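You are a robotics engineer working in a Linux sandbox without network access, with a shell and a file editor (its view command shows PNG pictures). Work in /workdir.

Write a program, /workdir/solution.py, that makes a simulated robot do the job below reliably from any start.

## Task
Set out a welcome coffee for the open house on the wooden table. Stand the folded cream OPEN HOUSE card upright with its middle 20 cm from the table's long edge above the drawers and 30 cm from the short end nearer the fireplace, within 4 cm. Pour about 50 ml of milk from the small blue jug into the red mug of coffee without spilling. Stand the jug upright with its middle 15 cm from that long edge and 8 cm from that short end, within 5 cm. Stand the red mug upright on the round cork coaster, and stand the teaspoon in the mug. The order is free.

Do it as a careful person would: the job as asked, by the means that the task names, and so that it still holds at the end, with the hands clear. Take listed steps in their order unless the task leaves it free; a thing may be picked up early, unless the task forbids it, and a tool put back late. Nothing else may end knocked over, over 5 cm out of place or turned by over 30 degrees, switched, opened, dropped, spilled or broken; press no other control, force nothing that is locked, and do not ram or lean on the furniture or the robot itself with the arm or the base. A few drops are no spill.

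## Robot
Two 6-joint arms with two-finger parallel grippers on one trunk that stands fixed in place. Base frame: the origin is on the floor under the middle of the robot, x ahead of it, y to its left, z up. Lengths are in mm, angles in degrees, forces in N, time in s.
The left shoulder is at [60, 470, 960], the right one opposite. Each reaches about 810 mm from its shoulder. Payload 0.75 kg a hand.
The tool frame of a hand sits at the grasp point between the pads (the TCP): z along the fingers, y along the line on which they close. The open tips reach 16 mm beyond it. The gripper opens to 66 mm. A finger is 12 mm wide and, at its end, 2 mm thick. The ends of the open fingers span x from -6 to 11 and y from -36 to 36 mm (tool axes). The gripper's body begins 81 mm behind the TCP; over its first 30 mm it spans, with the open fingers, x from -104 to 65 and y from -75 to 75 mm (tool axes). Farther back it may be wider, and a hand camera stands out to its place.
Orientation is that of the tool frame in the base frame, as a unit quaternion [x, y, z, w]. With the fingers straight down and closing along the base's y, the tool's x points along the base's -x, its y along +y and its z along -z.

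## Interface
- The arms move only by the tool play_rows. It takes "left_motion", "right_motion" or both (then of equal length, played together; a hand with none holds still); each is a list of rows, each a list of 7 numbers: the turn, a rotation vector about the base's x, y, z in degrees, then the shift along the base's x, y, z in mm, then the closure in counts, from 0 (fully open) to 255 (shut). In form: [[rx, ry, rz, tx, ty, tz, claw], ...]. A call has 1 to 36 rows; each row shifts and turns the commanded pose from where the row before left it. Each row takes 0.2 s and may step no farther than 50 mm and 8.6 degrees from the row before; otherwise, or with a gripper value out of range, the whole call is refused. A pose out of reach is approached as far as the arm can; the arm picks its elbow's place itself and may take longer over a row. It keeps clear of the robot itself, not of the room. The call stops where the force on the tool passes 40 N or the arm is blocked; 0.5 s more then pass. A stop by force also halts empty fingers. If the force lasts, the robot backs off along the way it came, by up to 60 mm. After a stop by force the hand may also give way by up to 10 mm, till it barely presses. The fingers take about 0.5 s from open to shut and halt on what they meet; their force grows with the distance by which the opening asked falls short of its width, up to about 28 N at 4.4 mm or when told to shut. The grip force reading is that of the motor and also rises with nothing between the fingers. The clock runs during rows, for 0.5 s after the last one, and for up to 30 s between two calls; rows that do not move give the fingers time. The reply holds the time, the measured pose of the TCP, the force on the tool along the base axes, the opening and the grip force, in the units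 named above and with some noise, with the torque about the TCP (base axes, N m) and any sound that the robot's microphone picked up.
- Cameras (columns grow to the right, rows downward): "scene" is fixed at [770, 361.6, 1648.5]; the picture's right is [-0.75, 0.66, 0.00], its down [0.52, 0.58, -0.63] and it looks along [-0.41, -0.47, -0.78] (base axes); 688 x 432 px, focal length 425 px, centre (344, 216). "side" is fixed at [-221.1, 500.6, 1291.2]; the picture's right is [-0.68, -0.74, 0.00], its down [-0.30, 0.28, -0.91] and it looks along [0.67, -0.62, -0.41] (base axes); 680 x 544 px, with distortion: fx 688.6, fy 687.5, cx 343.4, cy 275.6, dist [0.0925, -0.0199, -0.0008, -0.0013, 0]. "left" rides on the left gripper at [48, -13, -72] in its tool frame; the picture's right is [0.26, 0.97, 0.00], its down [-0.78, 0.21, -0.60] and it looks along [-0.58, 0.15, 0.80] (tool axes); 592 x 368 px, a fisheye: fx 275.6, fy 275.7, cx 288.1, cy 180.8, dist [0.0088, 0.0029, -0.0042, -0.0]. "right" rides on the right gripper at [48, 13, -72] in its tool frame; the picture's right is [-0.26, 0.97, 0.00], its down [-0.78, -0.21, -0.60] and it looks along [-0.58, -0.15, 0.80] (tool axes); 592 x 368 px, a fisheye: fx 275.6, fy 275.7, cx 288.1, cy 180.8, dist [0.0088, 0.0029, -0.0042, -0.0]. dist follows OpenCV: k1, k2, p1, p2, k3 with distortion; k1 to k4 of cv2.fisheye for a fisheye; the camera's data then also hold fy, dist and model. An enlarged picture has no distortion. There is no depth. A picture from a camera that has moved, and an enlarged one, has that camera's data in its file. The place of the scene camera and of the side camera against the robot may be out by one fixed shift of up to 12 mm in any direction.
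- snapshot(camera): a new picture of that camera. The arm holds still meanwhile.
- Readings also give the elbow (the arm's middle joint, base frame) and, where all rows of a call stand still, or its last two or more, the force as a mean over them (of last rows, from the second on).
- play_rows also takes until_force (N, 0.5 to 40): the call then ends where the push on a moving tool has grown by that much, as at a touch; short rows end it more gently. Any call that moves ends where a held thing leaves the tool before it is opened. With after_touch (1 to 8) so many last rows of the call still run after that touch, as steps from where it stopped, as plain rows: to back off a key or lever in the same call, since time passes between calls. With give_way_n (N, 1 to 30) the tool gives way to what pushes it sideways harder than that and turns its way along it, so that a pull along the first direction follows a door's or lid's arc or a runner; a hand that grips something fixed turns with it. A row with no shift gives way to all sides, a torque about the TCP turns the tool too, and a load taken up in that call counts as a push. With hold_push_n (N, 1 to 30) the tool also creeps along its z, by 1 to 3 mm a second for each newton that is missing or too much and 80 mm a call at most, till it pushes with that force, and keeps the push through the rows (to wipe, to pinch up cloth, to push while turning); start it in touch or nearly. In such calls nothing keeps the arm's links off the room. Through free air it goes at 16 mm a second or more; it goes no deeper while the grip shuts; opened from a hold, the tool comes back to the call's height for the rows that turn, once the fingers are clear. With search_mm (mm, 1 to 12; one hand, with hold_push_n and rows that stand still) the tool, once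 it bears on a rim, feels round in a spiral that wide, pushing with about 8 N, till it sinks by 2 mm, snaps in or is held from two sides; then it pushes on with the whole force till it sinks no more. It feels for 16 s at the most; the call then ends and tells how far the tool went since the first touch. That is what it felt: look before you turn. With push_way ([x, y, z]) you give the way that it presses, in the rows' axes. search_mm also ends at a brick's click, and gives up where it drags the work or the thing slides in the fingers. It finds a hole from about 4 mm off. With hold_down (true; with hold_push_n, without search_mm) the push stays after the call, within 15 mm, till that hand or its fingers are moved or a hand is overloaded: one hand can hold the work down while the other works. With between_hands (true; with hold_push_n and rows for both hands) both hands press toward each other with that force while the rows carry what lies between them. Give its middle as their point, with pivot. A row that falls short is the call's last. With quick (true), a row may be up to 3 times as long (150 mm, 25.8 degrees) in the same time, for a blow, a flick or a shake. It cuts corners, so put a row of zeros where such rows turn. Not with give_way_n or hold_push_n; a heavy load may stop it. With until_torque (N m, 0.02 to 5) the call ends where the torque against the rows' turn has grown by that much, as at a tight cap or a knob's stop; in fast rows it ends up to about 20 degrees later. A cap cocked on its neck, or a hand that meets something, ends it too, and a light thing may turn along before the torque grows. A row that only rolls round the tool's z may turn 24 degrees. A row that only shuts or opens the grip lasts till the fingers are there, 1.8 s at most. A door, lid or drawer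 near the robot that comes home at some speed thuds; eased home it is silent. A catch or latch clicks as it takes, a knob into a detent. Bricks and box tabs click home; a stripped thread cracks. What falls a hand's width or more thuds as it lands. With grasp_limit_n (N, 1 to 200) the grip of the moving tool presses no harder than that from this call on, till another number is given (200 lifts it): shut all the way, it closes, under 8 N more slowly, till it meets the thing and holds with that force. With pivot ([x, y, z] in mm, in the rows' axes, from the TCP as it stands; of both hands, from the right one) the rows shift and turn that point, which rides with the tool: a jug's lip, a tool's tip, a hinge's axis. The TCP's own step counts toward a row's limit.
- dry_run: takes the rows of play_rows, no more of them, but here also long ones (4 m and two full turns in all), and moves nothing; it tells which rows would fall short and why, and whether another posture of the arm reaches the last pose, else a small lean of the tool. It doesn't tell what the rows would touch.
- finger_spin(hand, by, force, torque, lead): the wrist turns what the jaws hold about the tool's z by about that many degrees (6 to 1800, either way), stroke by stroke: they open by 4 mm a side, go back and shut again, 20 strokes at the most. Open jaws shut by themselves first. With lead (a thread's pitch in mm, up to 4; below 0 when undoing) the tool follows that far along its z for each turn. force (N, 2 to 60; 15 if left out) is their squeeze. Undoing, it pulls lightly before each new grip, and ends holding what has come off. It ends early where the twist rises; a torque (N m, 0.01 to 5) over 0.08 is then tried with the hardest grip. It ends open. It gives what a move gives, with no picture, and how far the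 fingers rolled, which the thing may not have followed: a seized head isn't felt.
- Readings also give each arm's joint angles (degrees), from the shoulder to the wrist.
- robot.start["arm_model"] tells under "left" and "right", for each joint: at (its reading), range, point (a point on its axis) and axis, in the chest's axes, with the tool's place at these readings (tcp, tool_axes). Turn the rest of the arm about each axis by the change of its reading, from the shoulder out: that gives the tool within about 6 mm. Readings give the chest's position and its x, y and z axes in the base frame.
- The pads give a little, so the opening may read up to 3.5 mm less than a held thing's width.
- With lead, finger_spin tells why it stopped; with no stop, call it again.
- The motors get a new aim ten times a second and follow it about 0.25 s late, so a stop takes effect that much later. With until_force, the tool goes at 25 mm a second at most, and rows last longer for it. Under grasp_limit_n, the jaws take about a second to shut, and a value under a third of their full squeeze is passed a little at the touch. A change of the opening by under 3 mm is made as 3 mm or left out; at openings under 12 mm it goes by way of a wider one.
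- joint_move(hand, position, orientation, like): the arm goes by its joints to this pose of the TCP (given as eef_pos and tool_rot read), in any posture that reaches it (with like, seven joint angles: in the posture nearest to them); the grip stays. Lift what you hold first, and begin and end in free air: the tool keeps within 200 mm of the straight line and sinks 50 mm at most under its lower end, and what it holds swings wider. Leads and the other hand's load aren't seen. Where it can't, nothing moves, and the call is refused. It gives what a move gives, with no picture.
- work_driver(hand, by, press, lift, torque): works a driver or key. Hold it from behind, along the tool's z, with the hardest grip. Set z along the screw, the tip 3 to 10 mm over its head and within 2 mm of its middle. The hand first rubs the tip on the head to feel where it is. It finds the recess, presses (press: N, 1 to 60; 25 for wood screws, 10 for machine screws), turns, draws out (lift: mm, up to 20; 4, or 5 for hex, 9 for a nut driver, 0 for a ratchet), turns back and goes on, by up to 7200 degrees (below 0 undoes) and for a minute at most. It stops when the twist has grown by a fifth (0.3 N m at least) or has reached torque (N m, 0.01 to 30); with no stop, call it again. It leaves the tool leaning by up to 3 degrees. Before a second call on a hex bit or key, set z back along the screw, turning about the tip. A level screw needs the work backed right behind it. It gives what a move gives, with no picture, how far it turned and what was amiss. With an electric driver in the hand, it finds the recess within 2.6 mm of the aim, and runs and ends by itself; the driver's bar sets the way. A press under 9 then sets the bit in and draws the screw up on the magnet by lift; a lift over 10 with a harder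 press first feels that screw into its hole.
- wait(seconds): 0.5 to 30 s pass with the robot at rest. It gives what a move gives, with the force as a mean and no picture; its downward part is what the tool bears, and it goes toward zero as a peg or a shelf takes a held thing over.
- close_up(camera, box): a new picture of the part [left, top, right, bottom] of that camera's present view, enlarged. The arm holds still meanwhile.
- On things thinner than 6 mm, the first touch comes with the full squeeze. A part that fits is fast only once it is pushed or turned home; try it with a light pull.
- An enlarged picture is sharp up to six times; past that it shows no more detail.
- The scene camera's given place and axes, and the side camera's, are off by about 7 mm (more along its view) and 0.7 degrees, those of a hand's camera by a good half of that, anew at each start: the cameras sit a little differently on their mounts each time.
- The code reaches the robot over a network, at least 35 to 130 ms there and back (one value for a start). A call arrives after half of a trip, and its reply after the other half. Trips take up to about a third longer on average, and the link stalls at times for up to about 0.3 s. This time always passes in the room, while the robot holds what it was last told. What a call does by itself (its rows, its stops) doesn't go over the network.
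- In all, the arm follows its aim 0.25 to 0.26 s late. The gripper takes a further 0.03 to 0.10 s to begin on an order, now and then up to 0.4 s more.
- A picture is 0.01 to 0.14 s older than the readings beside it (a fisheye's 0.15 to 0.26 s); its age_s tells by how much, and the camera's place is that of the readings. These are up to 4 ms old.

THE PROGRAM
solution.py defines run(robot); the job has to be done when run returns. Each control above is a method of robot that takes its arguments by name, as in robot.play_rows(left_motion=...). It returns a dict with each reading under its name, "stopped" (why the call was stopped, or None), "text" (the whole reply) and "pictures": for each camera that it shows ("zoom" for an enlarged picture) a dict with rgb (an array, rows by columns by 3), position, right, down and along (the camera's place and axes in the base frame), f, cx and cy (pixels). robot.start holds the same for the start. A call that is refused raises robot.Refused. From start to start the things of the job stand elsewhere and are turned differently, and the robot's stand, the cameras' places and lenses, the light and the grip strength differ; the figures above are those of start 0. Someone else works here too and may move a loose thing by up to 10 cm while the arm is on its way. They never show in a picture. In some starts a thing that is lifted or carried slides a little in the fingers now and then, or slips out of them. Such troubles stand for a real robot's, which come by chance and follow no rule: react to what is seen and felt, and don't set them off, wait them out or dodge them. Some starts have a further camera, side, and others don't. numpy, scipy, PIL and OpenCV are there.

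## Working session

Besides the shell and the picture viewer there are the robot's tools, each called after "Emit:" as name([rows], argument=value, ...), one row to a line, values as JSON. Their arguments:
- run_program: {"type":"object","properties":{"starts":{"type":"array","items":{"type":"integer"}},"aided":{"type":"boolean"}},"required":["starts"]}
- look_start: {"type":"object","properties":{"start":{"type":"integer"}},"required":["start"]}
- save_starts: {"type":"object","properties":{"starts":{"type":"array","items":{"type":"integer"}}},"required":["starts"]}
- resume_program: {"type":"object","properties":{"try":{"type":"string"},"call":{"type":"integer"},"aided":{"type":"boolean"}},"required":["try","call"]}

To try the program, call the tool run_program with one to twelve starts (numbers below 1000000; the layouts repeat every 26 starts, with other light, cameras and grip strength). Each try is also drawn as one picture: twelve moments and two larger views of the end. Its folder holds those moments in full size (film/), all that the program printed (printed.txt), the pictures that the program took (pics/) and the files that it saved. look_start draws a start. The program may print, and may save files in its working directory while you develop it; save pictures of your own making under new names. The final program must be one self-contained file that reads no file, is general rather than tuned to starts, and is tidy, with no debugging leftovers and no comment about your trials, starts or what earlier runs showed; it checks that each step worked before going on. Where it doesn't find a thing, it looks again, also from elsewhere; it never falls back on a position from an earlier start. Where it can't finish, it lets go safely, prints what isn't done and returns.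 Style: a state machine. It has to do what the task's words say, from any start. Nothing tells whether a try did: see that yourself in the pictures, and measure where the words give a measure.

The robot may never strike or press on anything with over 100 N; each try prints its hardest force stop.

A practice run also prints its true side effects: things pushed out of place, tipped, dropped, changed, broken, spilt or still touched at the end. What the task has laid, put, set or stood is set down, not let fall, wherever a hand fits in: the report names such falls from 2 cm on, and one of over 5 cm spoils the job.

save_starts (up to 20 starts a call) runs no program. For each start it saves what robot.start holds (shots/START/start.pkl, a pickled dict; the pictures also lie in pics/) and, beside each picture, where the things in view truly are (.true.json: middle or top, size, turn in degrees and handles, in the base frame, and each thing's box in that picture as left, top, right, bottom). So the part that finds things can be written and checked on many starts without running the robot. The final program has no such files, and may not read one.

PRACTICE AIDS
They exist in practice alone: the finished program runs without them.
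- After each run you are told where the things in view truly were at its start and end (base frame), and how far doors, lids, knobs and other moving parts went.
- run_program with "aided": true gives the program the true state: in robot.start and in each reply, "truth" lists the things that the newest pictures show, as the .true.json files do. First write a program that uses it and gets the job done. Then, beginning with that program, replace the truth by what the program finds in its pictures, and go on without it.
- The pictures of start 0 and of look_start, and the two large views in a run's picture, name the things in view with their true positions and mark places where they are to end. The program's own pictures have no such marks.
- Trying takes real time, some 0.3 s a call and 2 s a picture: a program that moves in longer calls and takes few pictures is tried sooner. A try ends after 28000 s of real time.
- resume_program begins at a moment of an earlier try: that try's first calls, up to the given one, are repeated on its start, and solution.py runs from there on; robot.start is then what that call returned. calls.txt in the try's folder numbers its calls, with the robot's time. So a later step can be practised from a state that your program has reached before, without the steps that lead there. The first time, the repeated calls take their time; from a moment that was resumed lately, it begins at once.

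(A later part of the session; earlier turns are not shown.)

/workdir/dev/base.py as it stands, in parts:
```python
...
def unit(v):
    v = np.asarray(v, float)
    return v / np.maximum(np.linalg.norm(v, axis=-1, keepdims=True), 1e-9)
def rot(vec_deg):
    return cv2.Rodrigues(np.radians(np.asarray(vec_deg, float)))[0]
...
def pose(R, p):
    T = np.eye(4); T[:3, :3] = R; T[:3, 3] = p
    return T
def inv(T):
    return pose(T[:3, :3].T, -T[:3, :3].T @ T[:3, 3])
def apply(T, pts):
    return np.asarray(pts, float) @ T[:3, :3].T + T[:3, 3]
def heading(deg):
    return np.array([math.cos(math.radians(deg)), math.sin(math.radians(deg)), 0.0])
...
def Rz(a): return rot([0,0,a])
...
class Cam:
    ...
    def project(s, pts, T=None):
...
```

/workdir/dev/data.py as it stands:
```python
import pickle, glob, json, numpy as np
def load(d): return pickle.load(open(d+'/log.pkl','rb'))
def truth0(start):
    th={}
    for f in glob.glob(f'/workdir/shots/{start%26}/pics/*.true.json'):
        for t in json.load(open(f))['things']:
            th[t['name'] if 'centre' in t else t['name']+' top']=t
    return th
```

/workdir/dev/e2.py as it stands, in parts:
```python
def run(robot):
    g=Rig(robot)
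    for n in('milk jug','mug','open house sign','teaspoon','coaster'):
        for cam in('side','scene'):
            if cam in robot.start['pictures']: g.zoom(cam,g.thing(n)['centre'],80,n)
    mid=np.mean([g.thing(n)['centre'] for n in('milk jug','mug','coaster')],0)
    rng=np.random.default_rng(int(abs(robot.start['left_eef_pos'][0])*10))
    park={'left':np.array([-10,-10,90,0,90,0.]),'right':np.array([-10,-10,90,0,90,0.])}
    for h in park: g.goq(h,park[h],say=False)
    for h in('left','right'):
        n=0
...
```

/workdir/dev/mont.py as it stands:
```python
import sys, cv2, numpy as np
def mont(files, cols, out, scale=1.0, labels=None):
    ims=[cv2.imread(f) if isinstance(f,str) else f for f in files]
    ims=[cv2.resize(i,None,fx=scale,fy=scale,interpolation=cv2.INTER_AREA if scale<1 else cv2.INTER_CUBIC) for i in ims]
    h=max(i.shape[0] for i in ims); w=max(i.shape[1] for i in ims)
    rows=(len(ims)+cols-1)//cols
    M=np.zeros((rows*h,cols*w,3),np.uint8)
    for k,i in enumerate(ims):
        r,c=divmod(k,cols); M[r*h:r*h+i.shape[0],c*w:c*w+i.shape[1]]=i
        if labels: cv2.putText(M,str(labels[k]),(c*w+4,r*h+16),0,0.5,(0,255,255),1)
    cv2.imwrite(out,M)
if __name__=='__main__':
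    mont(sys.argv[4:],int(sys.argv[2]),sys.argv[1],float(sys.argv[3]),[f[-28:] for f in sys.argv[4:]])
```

View /workdir/dev/m1.png

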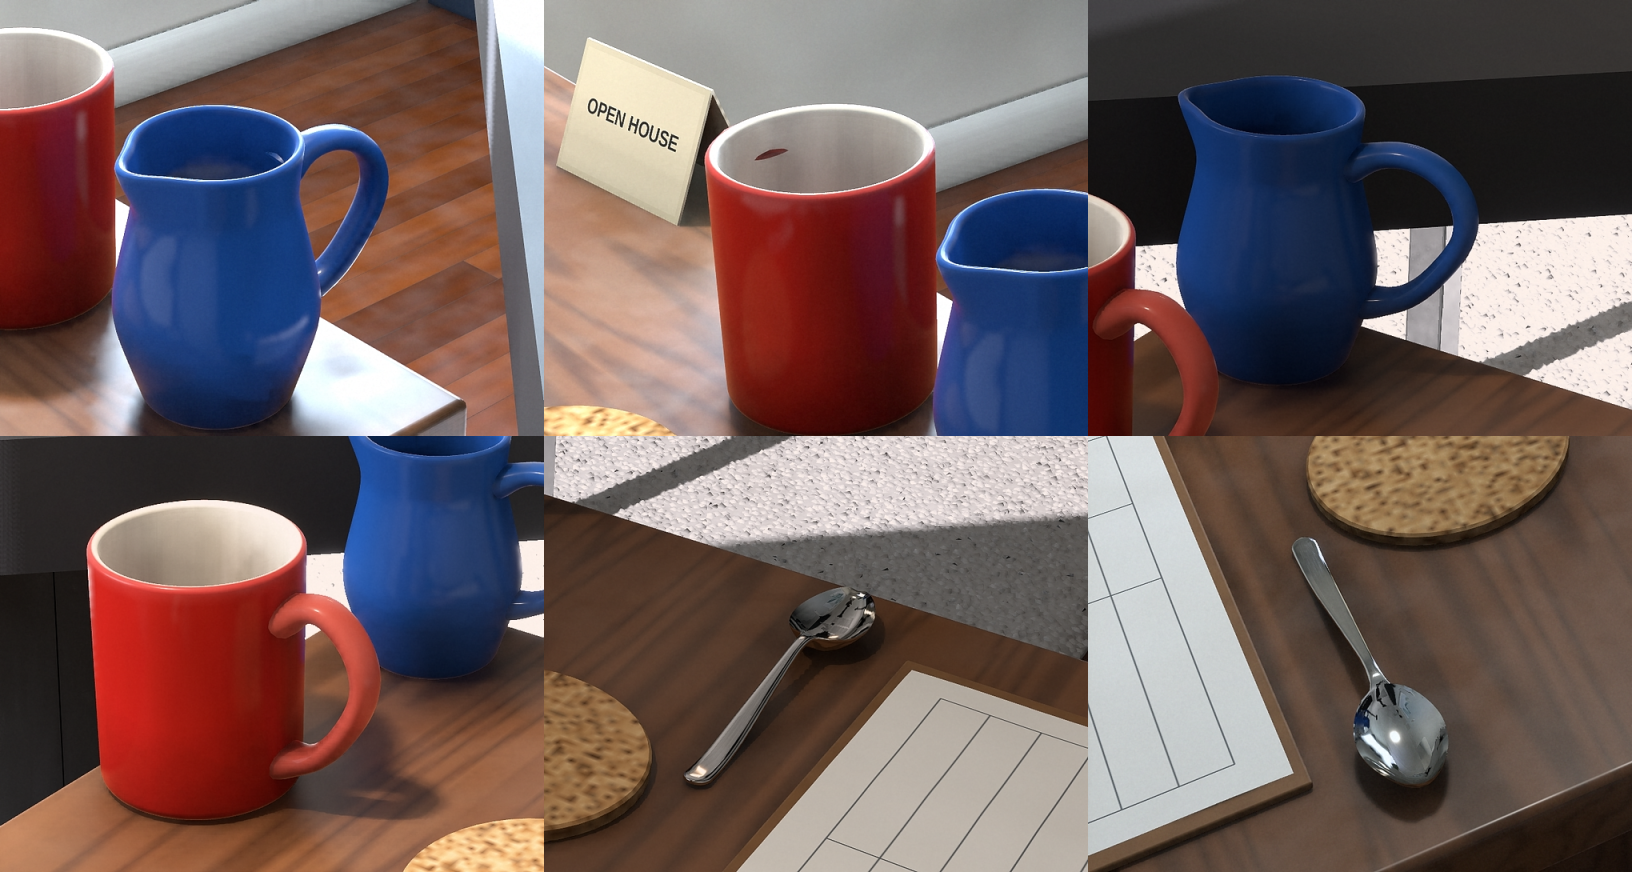

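```bash
cd /workdir; cat > dev/fit0.py <<'E'
from base import *
from scipy.interpolate import CubicSpline
class Shell:
    def __init__(s,grid):
        s.p=grid
        n=np.cross(np.roll(grid,-1,1)-np.roll(grid,1,1),np.gradient(grid,axis=0)); s.n=unit(n)
    def idx(s,eye):
        f=np.einsum('ijk,ijk->ij',s.n,s.p-eye); m=f.shape[1]
        g=np.roll(f,-1,1); i,j=np.nonzero(f*g<0); a=[i*m+j]; b=[i*m+(j+1)%m]
        i,j=np.nonzero(f[:-1]*f[1:]<0); a.append(i*m+j); b.append((i+1)*m+j)
        a=np.concatenate(a); b=np.concatenate(b); f=f.ravel(); w=(f[a]/(f[a]-f[b]))[:,None]
        return a,b,w
    def at(s,a,b,w):
        p=s.p.reshape(-1,3); n=s.n.reshape(-1,3)
        return p[a]*(1-w)+p[b]*w, unit(n[a]*(1-w)+n[b]*w)
PHI=np.radians(np.arange(0,360,5.))
def lathe(z,r,extra=None):
    R=np.asarray(r)[:,None]+(0 if extra is None else extra)+0*PHI
    return np.stack([R*np.cos(PHI),R*np.sin(PHI),np.asarray(z)[:,None]+0*PHI],-1)
def tube(xz,ra,rb):
    t=np.linspace(0,1,41); c=CubicSpline(np.linspace(0,1,len(xz)),xz); p=c(t); d=unit(c(t,1)); n=np.stack([d[:,1],-d[:,0]],-1)
    a=np.radians(np.arange(0,360,20.))
    q=p[:,None]+ra*n[:,None]*np.cos(a)[None,:,None]
    return np.stack([q[...,0],rb*np.sin(a)[None]+0*q[...,0],q[...,1]],-1)
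JZ=[1.5,10,20,30,38,46,56,66,76,84,92,98.5]
def jug(P):
    z=np.r_[0,0,0.4,np.arange(1.5,98.6,97/40),99.5,100,100]; r=np.interp(z,JZ,P[:12]); r[:3]-=[4,1.5,.5]; r[-3:]-=[.4,1.5,2.5]
    s,z0,pw,sg=P[12:16]
    ex=s*(np.clip((z-z0)/(100-z0),0,1)**pw)[:,None]*np.exp(-((PHI-np.pi)/sg)**2)
    ang=np.radians([-105,-70,-35,0,35,70,105]); xz=np.stack([42+P[16:23]*np.cos(ang),56+P[16:23]*np.sin(ang)],-1)
    return [Shell(lathe(z,r,ex)),Shell(tube(xz,P[23],P[24]))]
J0=np.array([28,30.5,33.5,36.5,37.5,37,35,32,29.5,28.5,29.5,30.5, 8,80,1.5,.4, 28,27,28,29,29,28,27, 4.5,5.5])
MZ=[2,5,10,20,50,93]
def mug(P):
    z=np.r_[0,0,0.6,2,3.5,np.arange(5,93.1,88/30),94.4,95,95]; r=np.interp(z,MZ,P[:6]); r[:3]-=[4,2,.6]; r[-3:]-=[.6,2,3]
    ang=np.radians([-100,-66,-33,0,33,66,100]); xz=np.stack([45+P[6:13]*np.cos(ang),52+P[6:13]*np.sin(ang)],-1)
    return [Shell(lathe(z,r)),Shell(tube(xz,P[13],P[14]))]
M0=np.array([36,38,39,39,39,39, 30,28,27,27,29,30,29, 4.5,6.5])
def tints(c):
    r,g,b=np.moveaxis(c.astype(np.float32),-1,0)
    return {'blue':(b-r)/(b+r+20),'red':(r-g-np.abs(g-b))/(r+g+20)}
def sample(img,px):
    return cv2.remap(img,px[...,0].astype(np.float32),px[...,1].astype(np.float32),cv2.INTER_LINEAR,borderMode=cv2.BORDER_REPLICATE)
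def match(img,u,n,tint,reach,lo):
    t=np.arange(-reach-3,reach+3.01,0.5); px=u[:,None]+n[:,None]*t[None,:,None]
    c=sample(img,px); f=np.clip(tints(c)[tint],lo-0.2,lo+0.25)
    drop=(f[:,:-8]-f[:,8:])*(f[:,:-8]>lo); tt=t[4:-4]
    k=np.argmax(drop*(1-0.3*(tt/(reach+1))**2),1); I=np.arange(len(u)); ok=drop[I,k]>0.12
    g=np.linalg.norm(c[:,4:]-c[:,:-4],axis=-1); tg=t[2:-2]
    g=g*(np.abs(tg[None]-tt[k][:,None])<=2.0)
    w=np.maximum(g-0.6*g.max(1,keepdims=True),0)+1e-9
    off=(w*tg).sum(1)/w.sum(1)
    H,W=img.shape[:2]; e=u+n*off[:,None]
    ok&=(e[:,0]>3)&(e[:,0]<W-4)&(e[:,1]>3)&(e[:,1]<H-4)
    return off,ok
def outer(C,T,shells,u,n):
    H,W=C.rgb.shape[:2]; m=np.zeros((H,W),np.uint8)
    for s in shells:
        px=np.round(C.project(apply(T,s.p))*4).astype(np.int32)
        for i in range(len(px)-1): cv2.fillConvexPoly(m,cv2.convexHull(px[i:i+2].reshape(-1,2)),1,8,2)
    return sample(m.astype(np.float32),(u+3*n)[None])[0]<0.5
E
cat > dev/shape.py <<'E'
import sys; sys.path.insert(0,'dev')
from fit0 import *
from data import *
from scipy.optimize import least_squares
from mont import mont
np.set_printoptions(precision=2,suppress=True,linewidth=200)
name=sys.argv[1]; mk,P,tint,lo={'milk jug':(jug,J0,'blue',0.3),'mug':(mug,M0,'red',0.25)}[name]
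V=[]
for d in sorted(glob.glob('runs/00[45]_start*')):
    th=truth0(int(d.split('start')[1]))[name]
    for e in load(d):
        if e['tag']==name:
            C=Cam(e['pic']); C.img=cv2.GaussianBlur(C.rgb.astype(np.float32),(0,0),0.7)
            T=pose(Rz(th['yaw']),np.r_[(np.array(th['centre'])-19*heading(th['yaw']))[:2],760])
            f=(tints(C.img)[tint]>lo+0.1).astype(np.float32)
            m=np.zeros(f.shape,np.uint8)
            for s in mk(P):
                px=np.round(C.project(apply(T,s.p))).astype(np.int32)
                for i in range(len(px)-1): cv2.fillConvexPoly(m,cv2.convexHull(px[i:i+2].reshape(-1,2)),1)
            sc=cv2.matchTemplate(cv2.copyMakeBorder(2*f-1,90,90,90,90,cv2.BORDER_CONSTANT,value=0),m.astype(np.float32),cv2.TM_CCORR)
            dy,dx=np.array(np.unravel_index(sc.argmax(),sc.shape))-90
            dist=np.linalg.norm(T[:3,3]-C.T[:3,3]); T[:3,3]+=(C.T[:3,0]*dx+C.T[:3,1]*dy)*dist/C.f[0]
            V.append([C,T,T.copy(),np.zeros(6)])
def TT(v,x): return pose(rot(x[:3])@v[2][:3,:3],v[2][:3,3]+x[3:])
for it,reach in enumerate([14,10,8,6,5,4,3,3]):
    S=mk(P); obs=[]
    for v in V:
        C,T=v[0],TT(v,v[3]); eye=apply(inv(T),C.T[:3,3]); o=[]
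        for si,s in enumerate(S):
            a,b,w=s.idx(eye); p,n=s.at(a,b,w); u=C.project(apply(T,p)); n2=unit(C.project(apply(T,p+0.1*n))-u)
            off,ok=match(C.img,u,n2,tint,reach,lo); ok&=outer(C,T,S,u,n2)
            o.append((a[ok],b[ok],w[ok],(u+n2*off[:,None])[ok],n2[ok]))
        obs.append(o)
    def res(x):
        S=mk(x[:len(P)]); out=[]
        for k,(v,o) in enumerate(zip(V,obs)):
            y=x[len(P)+6*k:len(P)+6*k+6]; T=TT(v,y)
            for s,(a,b,w,e,n2) in zip(S,o): out.append(((v[0].project(apply(T,s.at(a,b,w)[0]))-e)*n2).sum(1))
            out.append(y/[.25,.25,.5,3,3,3])
        out.append((x[:len(P)]-P)/(0.02 if it<1 else 3))
        return np.concatenate(out)
    r=least_squares(res,np.r_[P,np.concatenate([v[3] for v in V])],loss='soft_l1',f_scale=0.7,max_nfev=6)
    P=r.x[:len(P)]
    for k,v in enumerate(V): v[3]=r.x[len(P)+6*k:len(P)+6*k+6]
print(np.median(np.abs(r.fun)),repr(P))
S=mk(P); print('extent',min(s.p[...,0].min() for s in S),max(s.p[...,0].max() for s in S))
ims=[]
for v,o in list(zip(V,obs))[2:20:3]:
    C,T=v[0],TT(v,v[3]); im=C.rgb[:,:,::-1].copy(); eye=apply(inv(T),C.T[:3,3])
    for s in S:
        for u in C.project(apply(T,s.at(*s.idx(eye))[0])): cv2.circle(im,tuple(np.round(u).astype(int)),1,(0,255,0),-1)
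    ims.append(im[:,80:-80])
mont(ims,6,'dev/m_%s.png'%name[-3:],0.62)
E
python3 dev/shape.py 'milk jug' & python3 dev/shape.py mug; wait; python3 dev/mont.py dev/m1.png 1 1 dev/m_jug.png dev/m_mug.png
```

```text
0.29389243984292557 array([37.39, 37.77, 37.85, 38.08, 38.74, 39.6 , 38.76, 28.86, 24.68, 26.04, 27.93, 29.37, 21.75,  4.46,  7.45])
extent -39.59548468066455 75.7209959736156
0.44238574161749694 array([26.51, 28.82, 33.32, 36.59, 37.21, 36.27, 34.08, 31.71, 29.64, 29.25, 30.13, 31.07,  8.05, 80.34,  0.53,  0.34, 27.06, 24.86, 22.8 , 27.39, 32.67, 32.58, 29.  ,  4.1 ,  6.56])
extent -38.7923566513112 74.97355963331187/workdir/dev/fit0.py:29: RuntimeWarning: divide by zero encountered in power
  ex=s*(np.clip((z-z0)/(100-z0),0,1)**pw)[:,None]*np.exp(-((PHI-np.pi)/sg)**2)
/workdir/dev/fit0.py:19: RuntimeWarning: invalid value encountered in multiply
  return np.stack([R*np.cos(PHI),R*np.sin(PHI),np.asarray(z)[:,None]+0*PHI],-1)
/workdir/dev/fit0.py:6: RuntimeWarning: invalid value encountered in subtract
  n=np.cross(np.roll(grid,-1,1)-np.roll(grid,1,1),np.gradient(grid,axis=0)); s.n=unit(n)
numpy/lib/_function_base_impl.py:1305: RuntimeWarning: invalid value encountered in subtract
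  out[tuple(slice1)] = (f[tuple(slice4)] - f[tuple(slice2)]) / (2. * ax_dx)
numpy/lib/_function_base_impl.py:1327: RuntimeWarning: invalid value encountered in subtract
  out[tuple(slice1)] = (f[tuple(slice2)] - f[tuple(slice3)]) / dx_0
numpy/_core/numeric.py:1753: RuntimeWarning: invalid value encountered in multiply
  multiply(a1, b2, out=cp0)
numpy/_core/numeric.py:1754: RuntimeWarning: invalid value encountered in multiply
  tmp = np.multiply(a2, b1, out=...)
numpy/_core/numeric.py:1756: RuntimeWarning: invalid value encountered in multiply
  multiply(a2, b0, out=cp1)
numpy/_core/numeric.py:1757: RuntimeWarning: invalid value encountered in multiply
  multiply(a0, b2, out=tmp)
numpy/_core/numeric.py:1759: RuntimeWarning: invalid value encountered in multiply
  multiply(a0, b1, out=cp2)
numpy/_core/numeric.py:1761: RuntimeWarning: invalid value encountered in subtract
  cp2 -= tmp
/workdir/dev/base.py:20: RuntimeWarning: invalid value encountered in matmul
  return np.asarray(pts, float) @ T[:3, :3].T + T[:3, 3]
/workdir/dev/base.py:38: RuntimeWarning: invalid value encountered in matmul
  q = (np.asarray(pts,float) - T[:3, 3]) @ T[:3, :3]
/workdir/dev/fit0.py:15: RuntimeWarning: invalid value encountered in add
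  return p[a]*(1-w)+p[b]*w, unit(n[a]*(1-w)+n[b]*w)
/workdir/dev/fit0.py:29: RuntimeWarning: invalid value encountered in multiply
  ex=s*(np.clip((z-z0)/(100-z0),0,1)**pw)[:,None]*np.exp(-((PHI-np.pi)/sg)**2)
numpy/_core/numeric.py:1760: RuntimeWarning: invalid value encountered in multiply
  multiply(a1, b0, out=tmp)
```

View /workdir/dev/m1.png

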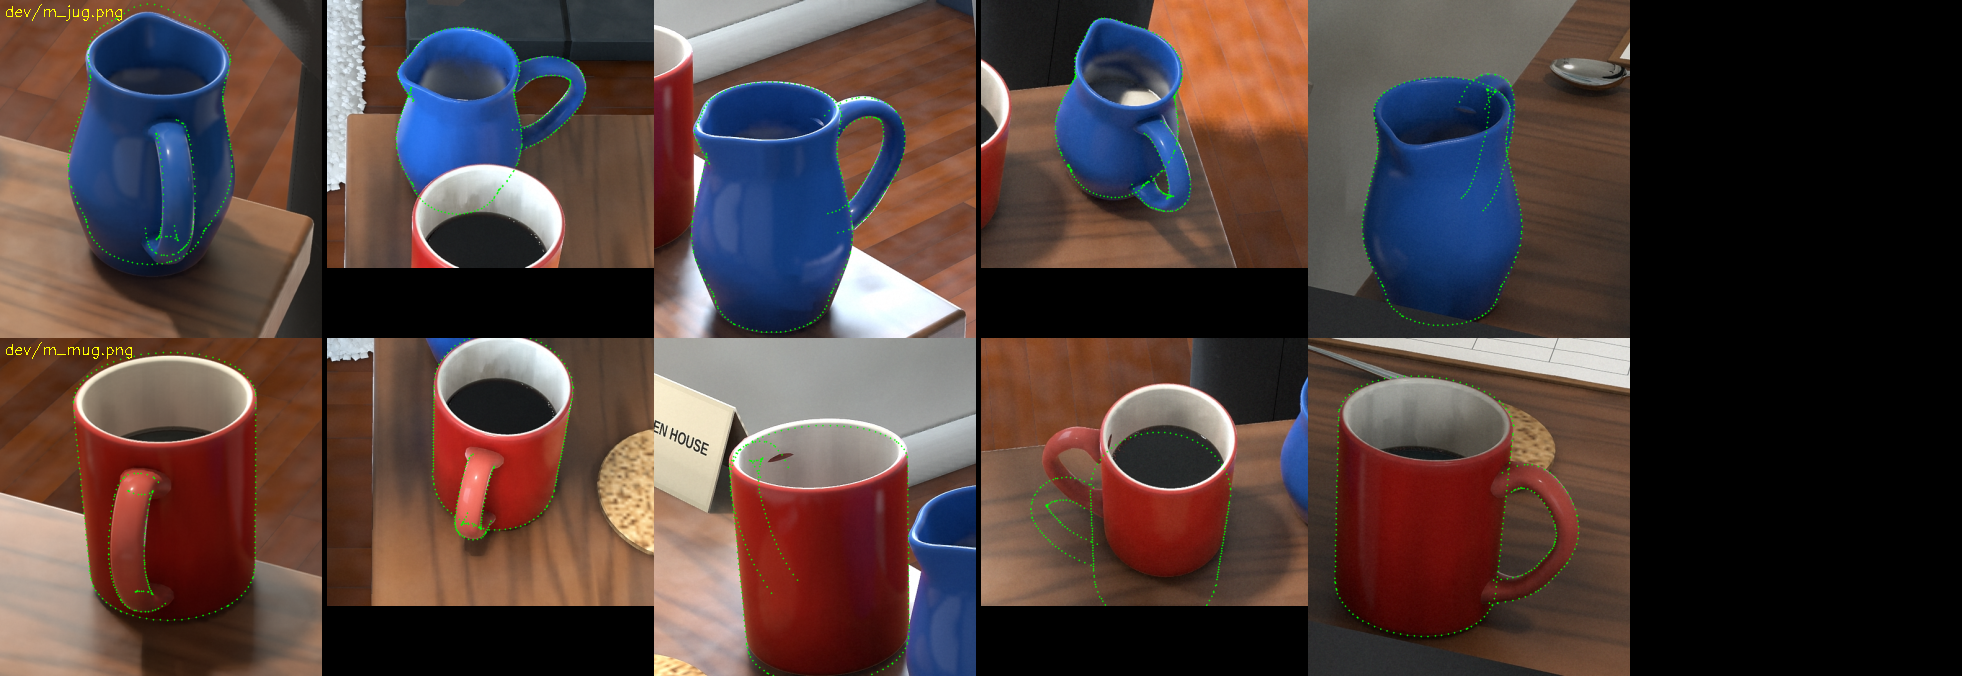

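```bash
cd /workdir; mkdir -p src
cat > src/10_geometry.py <<'E'
# ----------------------------------------------------------------------------
# Geometry. Millimetres and degrees; a pose is a 4 x 4 matrix.
# ----------------------------------------------------------------------------

UP = np.array([0.0, 0.0, 1.0])


def unit(v):
    v = np.asarray(v, float)
    return v / np.maximum(np.linalg.norm(v, axis=-1, keepdims=True), 1e-9)


def length(v):
    return float(np.linalg.norm(v))


def rot(vector):
    return cv2.Rodrigues(np.radians(np.asarray(vector, float)))[0]


def rot_x(angle):
    c, s = math.cos(math.radians(angle)), math.sin(math.radians(angle))
    return np.array([[1, 0, 0], [0, c, -s], [0, s, c]])


def rot_y(angle):
    c, s = math.cos(math.radians(angle)), math.sin(math.radians(angle))
    return np.array([[c, 0, s], [0, 1, 0], [-s, 0, c]])


def rot_z(angle):
    c, s = math.cos(math.radians(angle)), math.sin(math.radians(angle))
    return np.array([[c, -s, 0], [s, c, 0], [0, 0, 1]])


def rotvec(R):
    return np.degrees(cv2.Rodrigues(np.ascontiguousarray(R, dtype=float))[0].ravel())


def pose(R=None, p=(0, 0, 0)):
    T = np.eye(4)
    if R is not None:
        T[:3, :3] = R
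    T[:3, 3] = p
    return T


def inv(T):
    return pose(T[:3, :3].T, -T[:3, :3].T @ T[:3, 3])


def apply(T, points):
    return np.asarray(points, float) @ T[:3, :3].T + T[:3, 3]


def shifted(T, by):
    return pose(T[:3, :3], T[:3, 3] + by)


def twisted(T, twist):
    """The pose turned about its own origin by twist[:3], then shifted by twist[3:]."""
    return pose(rot(twist[:3]) @ T[:3, :3], T[:3, 3] + twist[3:])


def twist_between(A, B):
    return np.r_[rotvec(B[:3, :3] @ A[:3, :3].T), B[:3, 3] - A[:3, 3]]


def blend(A, B, share):
    return twisted(A, share * twist_between(A, B))


def heading(angle):
    return rot_z(angle)[:, 0]


def bearing(v):
    return math.degrees(math.atan2(v[1], v[0]))


def wrap(angle):
    return (angle + 180) % 360 - 180


def lean(T):
    """How far the z axis of a pose is from upright."""
    return math.degrees(math.acos(np.clip(T[2, 2], -1, 1)))


def standing(xy, yaw, z):
    return pose(rot_z(yaw), [xy[0], xy[1], z])


def tool_axes(z, x_hint):
    z = unit(z)
    x = unit(x_hint - z * (z @ x_hint))
    return np.column_stack([x, np.cross(z, x), z])


def polyline(points, spacing):
    """Evenly spread points along a polyline."""
    points = np.asarray(points, float)
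    run = np.r_[0, np.cumsum(np.linalg.norm(np.diff(points, axis=0), axis=1))]
    at = np.linspace(0, run[-1], max(2, int(run[-1] / spacing) + 1))
    return np.stack([np.interp(at, run, c) for c in points.T], -1)


def square_grid(radius, step):
    """Level offsets that fill a square."""
    ticks = np.arange(-round(radius / step), round(radius / step) + 1) * step
    x, y = np.meshgrid(ticks, ticks)
    return np.stack([x.ravel(), y.ravel(), 0.0 * x.ravel()], -1)


E
cat > src/00_head.py <<'E'
"""Set out a welcome coffee: card, mug on its coaster, milk, jug and teaspoon."""

import itertools
import math

import cv2
import numpy as np
from scipy.interpolate import CubicSpline

E
python3 - <<'E'
import sys; sys.path.insert(0,'dev')
from base import *
from data import *
# colour survey: sample the objects' interiors in the zooms via blobs near the projected truth
np.set_printoptions(precision=2,suppress=True,linewidth=200)
import cv2
rows={}
for d in sorted(glob.glob('runs/00[45]_start*')):
    for e in load(d):
        if e['tag'] in('open house sign','coaster') :
            im=e['pic']['rgb'].astype(float); C=Cam(e['pic']); th=truth0(int(d.split('start')[1]))[e['tag']]
            u=C.project(np.array(th['centre'])).astype(int)
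            if not(20<u[0]<im.shape[1]-20 and 20<u[1]<im.shape[0]-20): continue
            c=np.median(im[u[1]-20:u[1]+20,u[0]-20:u[0]+20].reshape(-1,3),0); b=np.median(im.reshape(-1,3),0)
            f=lambda c:np.array([np.log(c[0]/c[1]),np.log(c[1]/c[2])])
            print(d[-3:],e['cam'][:4],e['tag'][:4],c,f(c),'bg',b,f(b))
E
```

```text
t11 side open [154. 148. 127.] [0.04 0.15] bg [117. 113. 104.] [0.03 0.08]
t11 scen open [253. 254. 241.] [-0.    0.05] bg [140. 100.  75.] [0.34 0.29]
t11 side coas [170. 134.  86.] [0.24 0.44] bg [127. 104.  87.] [0.2  0.18]
t11 scen coas [180. 144.  97.] [0.22 0.4 ] bg [111.  76.  54.] [0.38 0.34]
t27 side open [162. 157. 140.] [0.03 0.11] bg [142. 112.  91.] [0.24 0.21]
t27 scen open [255. 255. 255.] [0. 0.] bg [149.  99.  68.] [0.41 0.38]
t27 side coas [208. 169. 118.] [0.21 0.36] bg [135. 103.  84.] [0.27 0.2 ]
t27 scen coas [251. 200. 133.] [0.23 0.41] bg [158. 106.  74.] [0.4  0.36]
rt3 side open [198. 188. 162.] [0.05 0.15] bg [139. 132. 127.] [0.05 0.04]
rt3 scen open [214. 213. 195.] [0.   0.09] bg [108.  75.  54.] [0.36 0.33]
rt3 side coas [235. 188. 129.] [0.22 0.38] bg [146. 114.  98.] [0.25 0.15]
rt3 scen coas [175. 135.  87.] [0.26 0.44] bg [112.  70.  52.] [0.47 0.3 ]
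t37 side open [163. 157. 135.] [0.04 0.15] bg [132. 112.  88.] [0.16 0.24]
t37 scen open [191. 183. 161.] [0.04 0.13] bg [127.  95.  77.] [0.29 0.21]
t37 side coas [157.  127.   85.5] [0.21 0.4 ] bg [136. 101.  78.] [0.3  0.26]
t37 scen coas [169. 137.  93.] [0.21 0.39] bg [132.  97.  75.] [0.31 0.26]
rt4 side open [144. 129. 105.] [0.11 0.21] bg [133.  87.  61.] [0.42 0.36]
rt4 scen open [148. 140. 117.] [0.06 0.18] bg [130.  92.  67.] [0.35 0.32]
rt4 side coas [167. 124.  79.] [0.3  0.45] bg [96. 66. 48.] [0.37 0.32]
rt4 scen coas [167. 131.  85.] [0.24 0.43] bg [95. 65. 46.] [0.38 0.35]
rt7 side open [183. 174. 151.] [0.05 0.14] bg [92. 65. 49.] [0.35 0.28]
rt7 scen open [221. 217. 193.] [0.02 0.12] bg [109.  77.  58.] [0.35 0.28]
rt7 side coas [92. 88. 78.] [0.04 0.12] bg [108.  74.  57.] [0.38 0.26]
rt7 scen coas [126.  97.  63.] [0.26 0.43] bg [90. 63. 45.] [0.36 0.34]
```

```bash
cd /workdir; python3 - <<'E'
import sys; sys.path.insert(0,'dev')
from base import *
import pickle
from mont import mont
np.set_printoptions(precision=0,suppress=True)
ims=[]
for i,cam in((13,'scene'),(18,'scene'),(23,'scene'),(21,'side')):
    s=pickle.load(open(f'shots/{i}/start.pkl','rb')); C=Cam(s['pictures'][cam]); im=(255*(C.rgb[:,:,::-1]/255.)**.6).astype(np.uint8).copy()
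    for z,col in((833,(0,255,0)),(783,(0,255,255))):
        P=np.array([[170,-600,z],[170,600,z],[-170,600,z],[-170,-600,z]])
        for k in range(4 if z>800 else 1):
            cv2.polylines(im,[C.project(np.linspace(P[k],P[(k+1)%4],20)).astype(np.int32)],False,col,1)
    ims.append(im[:330])
mont(ims,2,'dev/m1.png',1)
E
```

```text
(no output)
```

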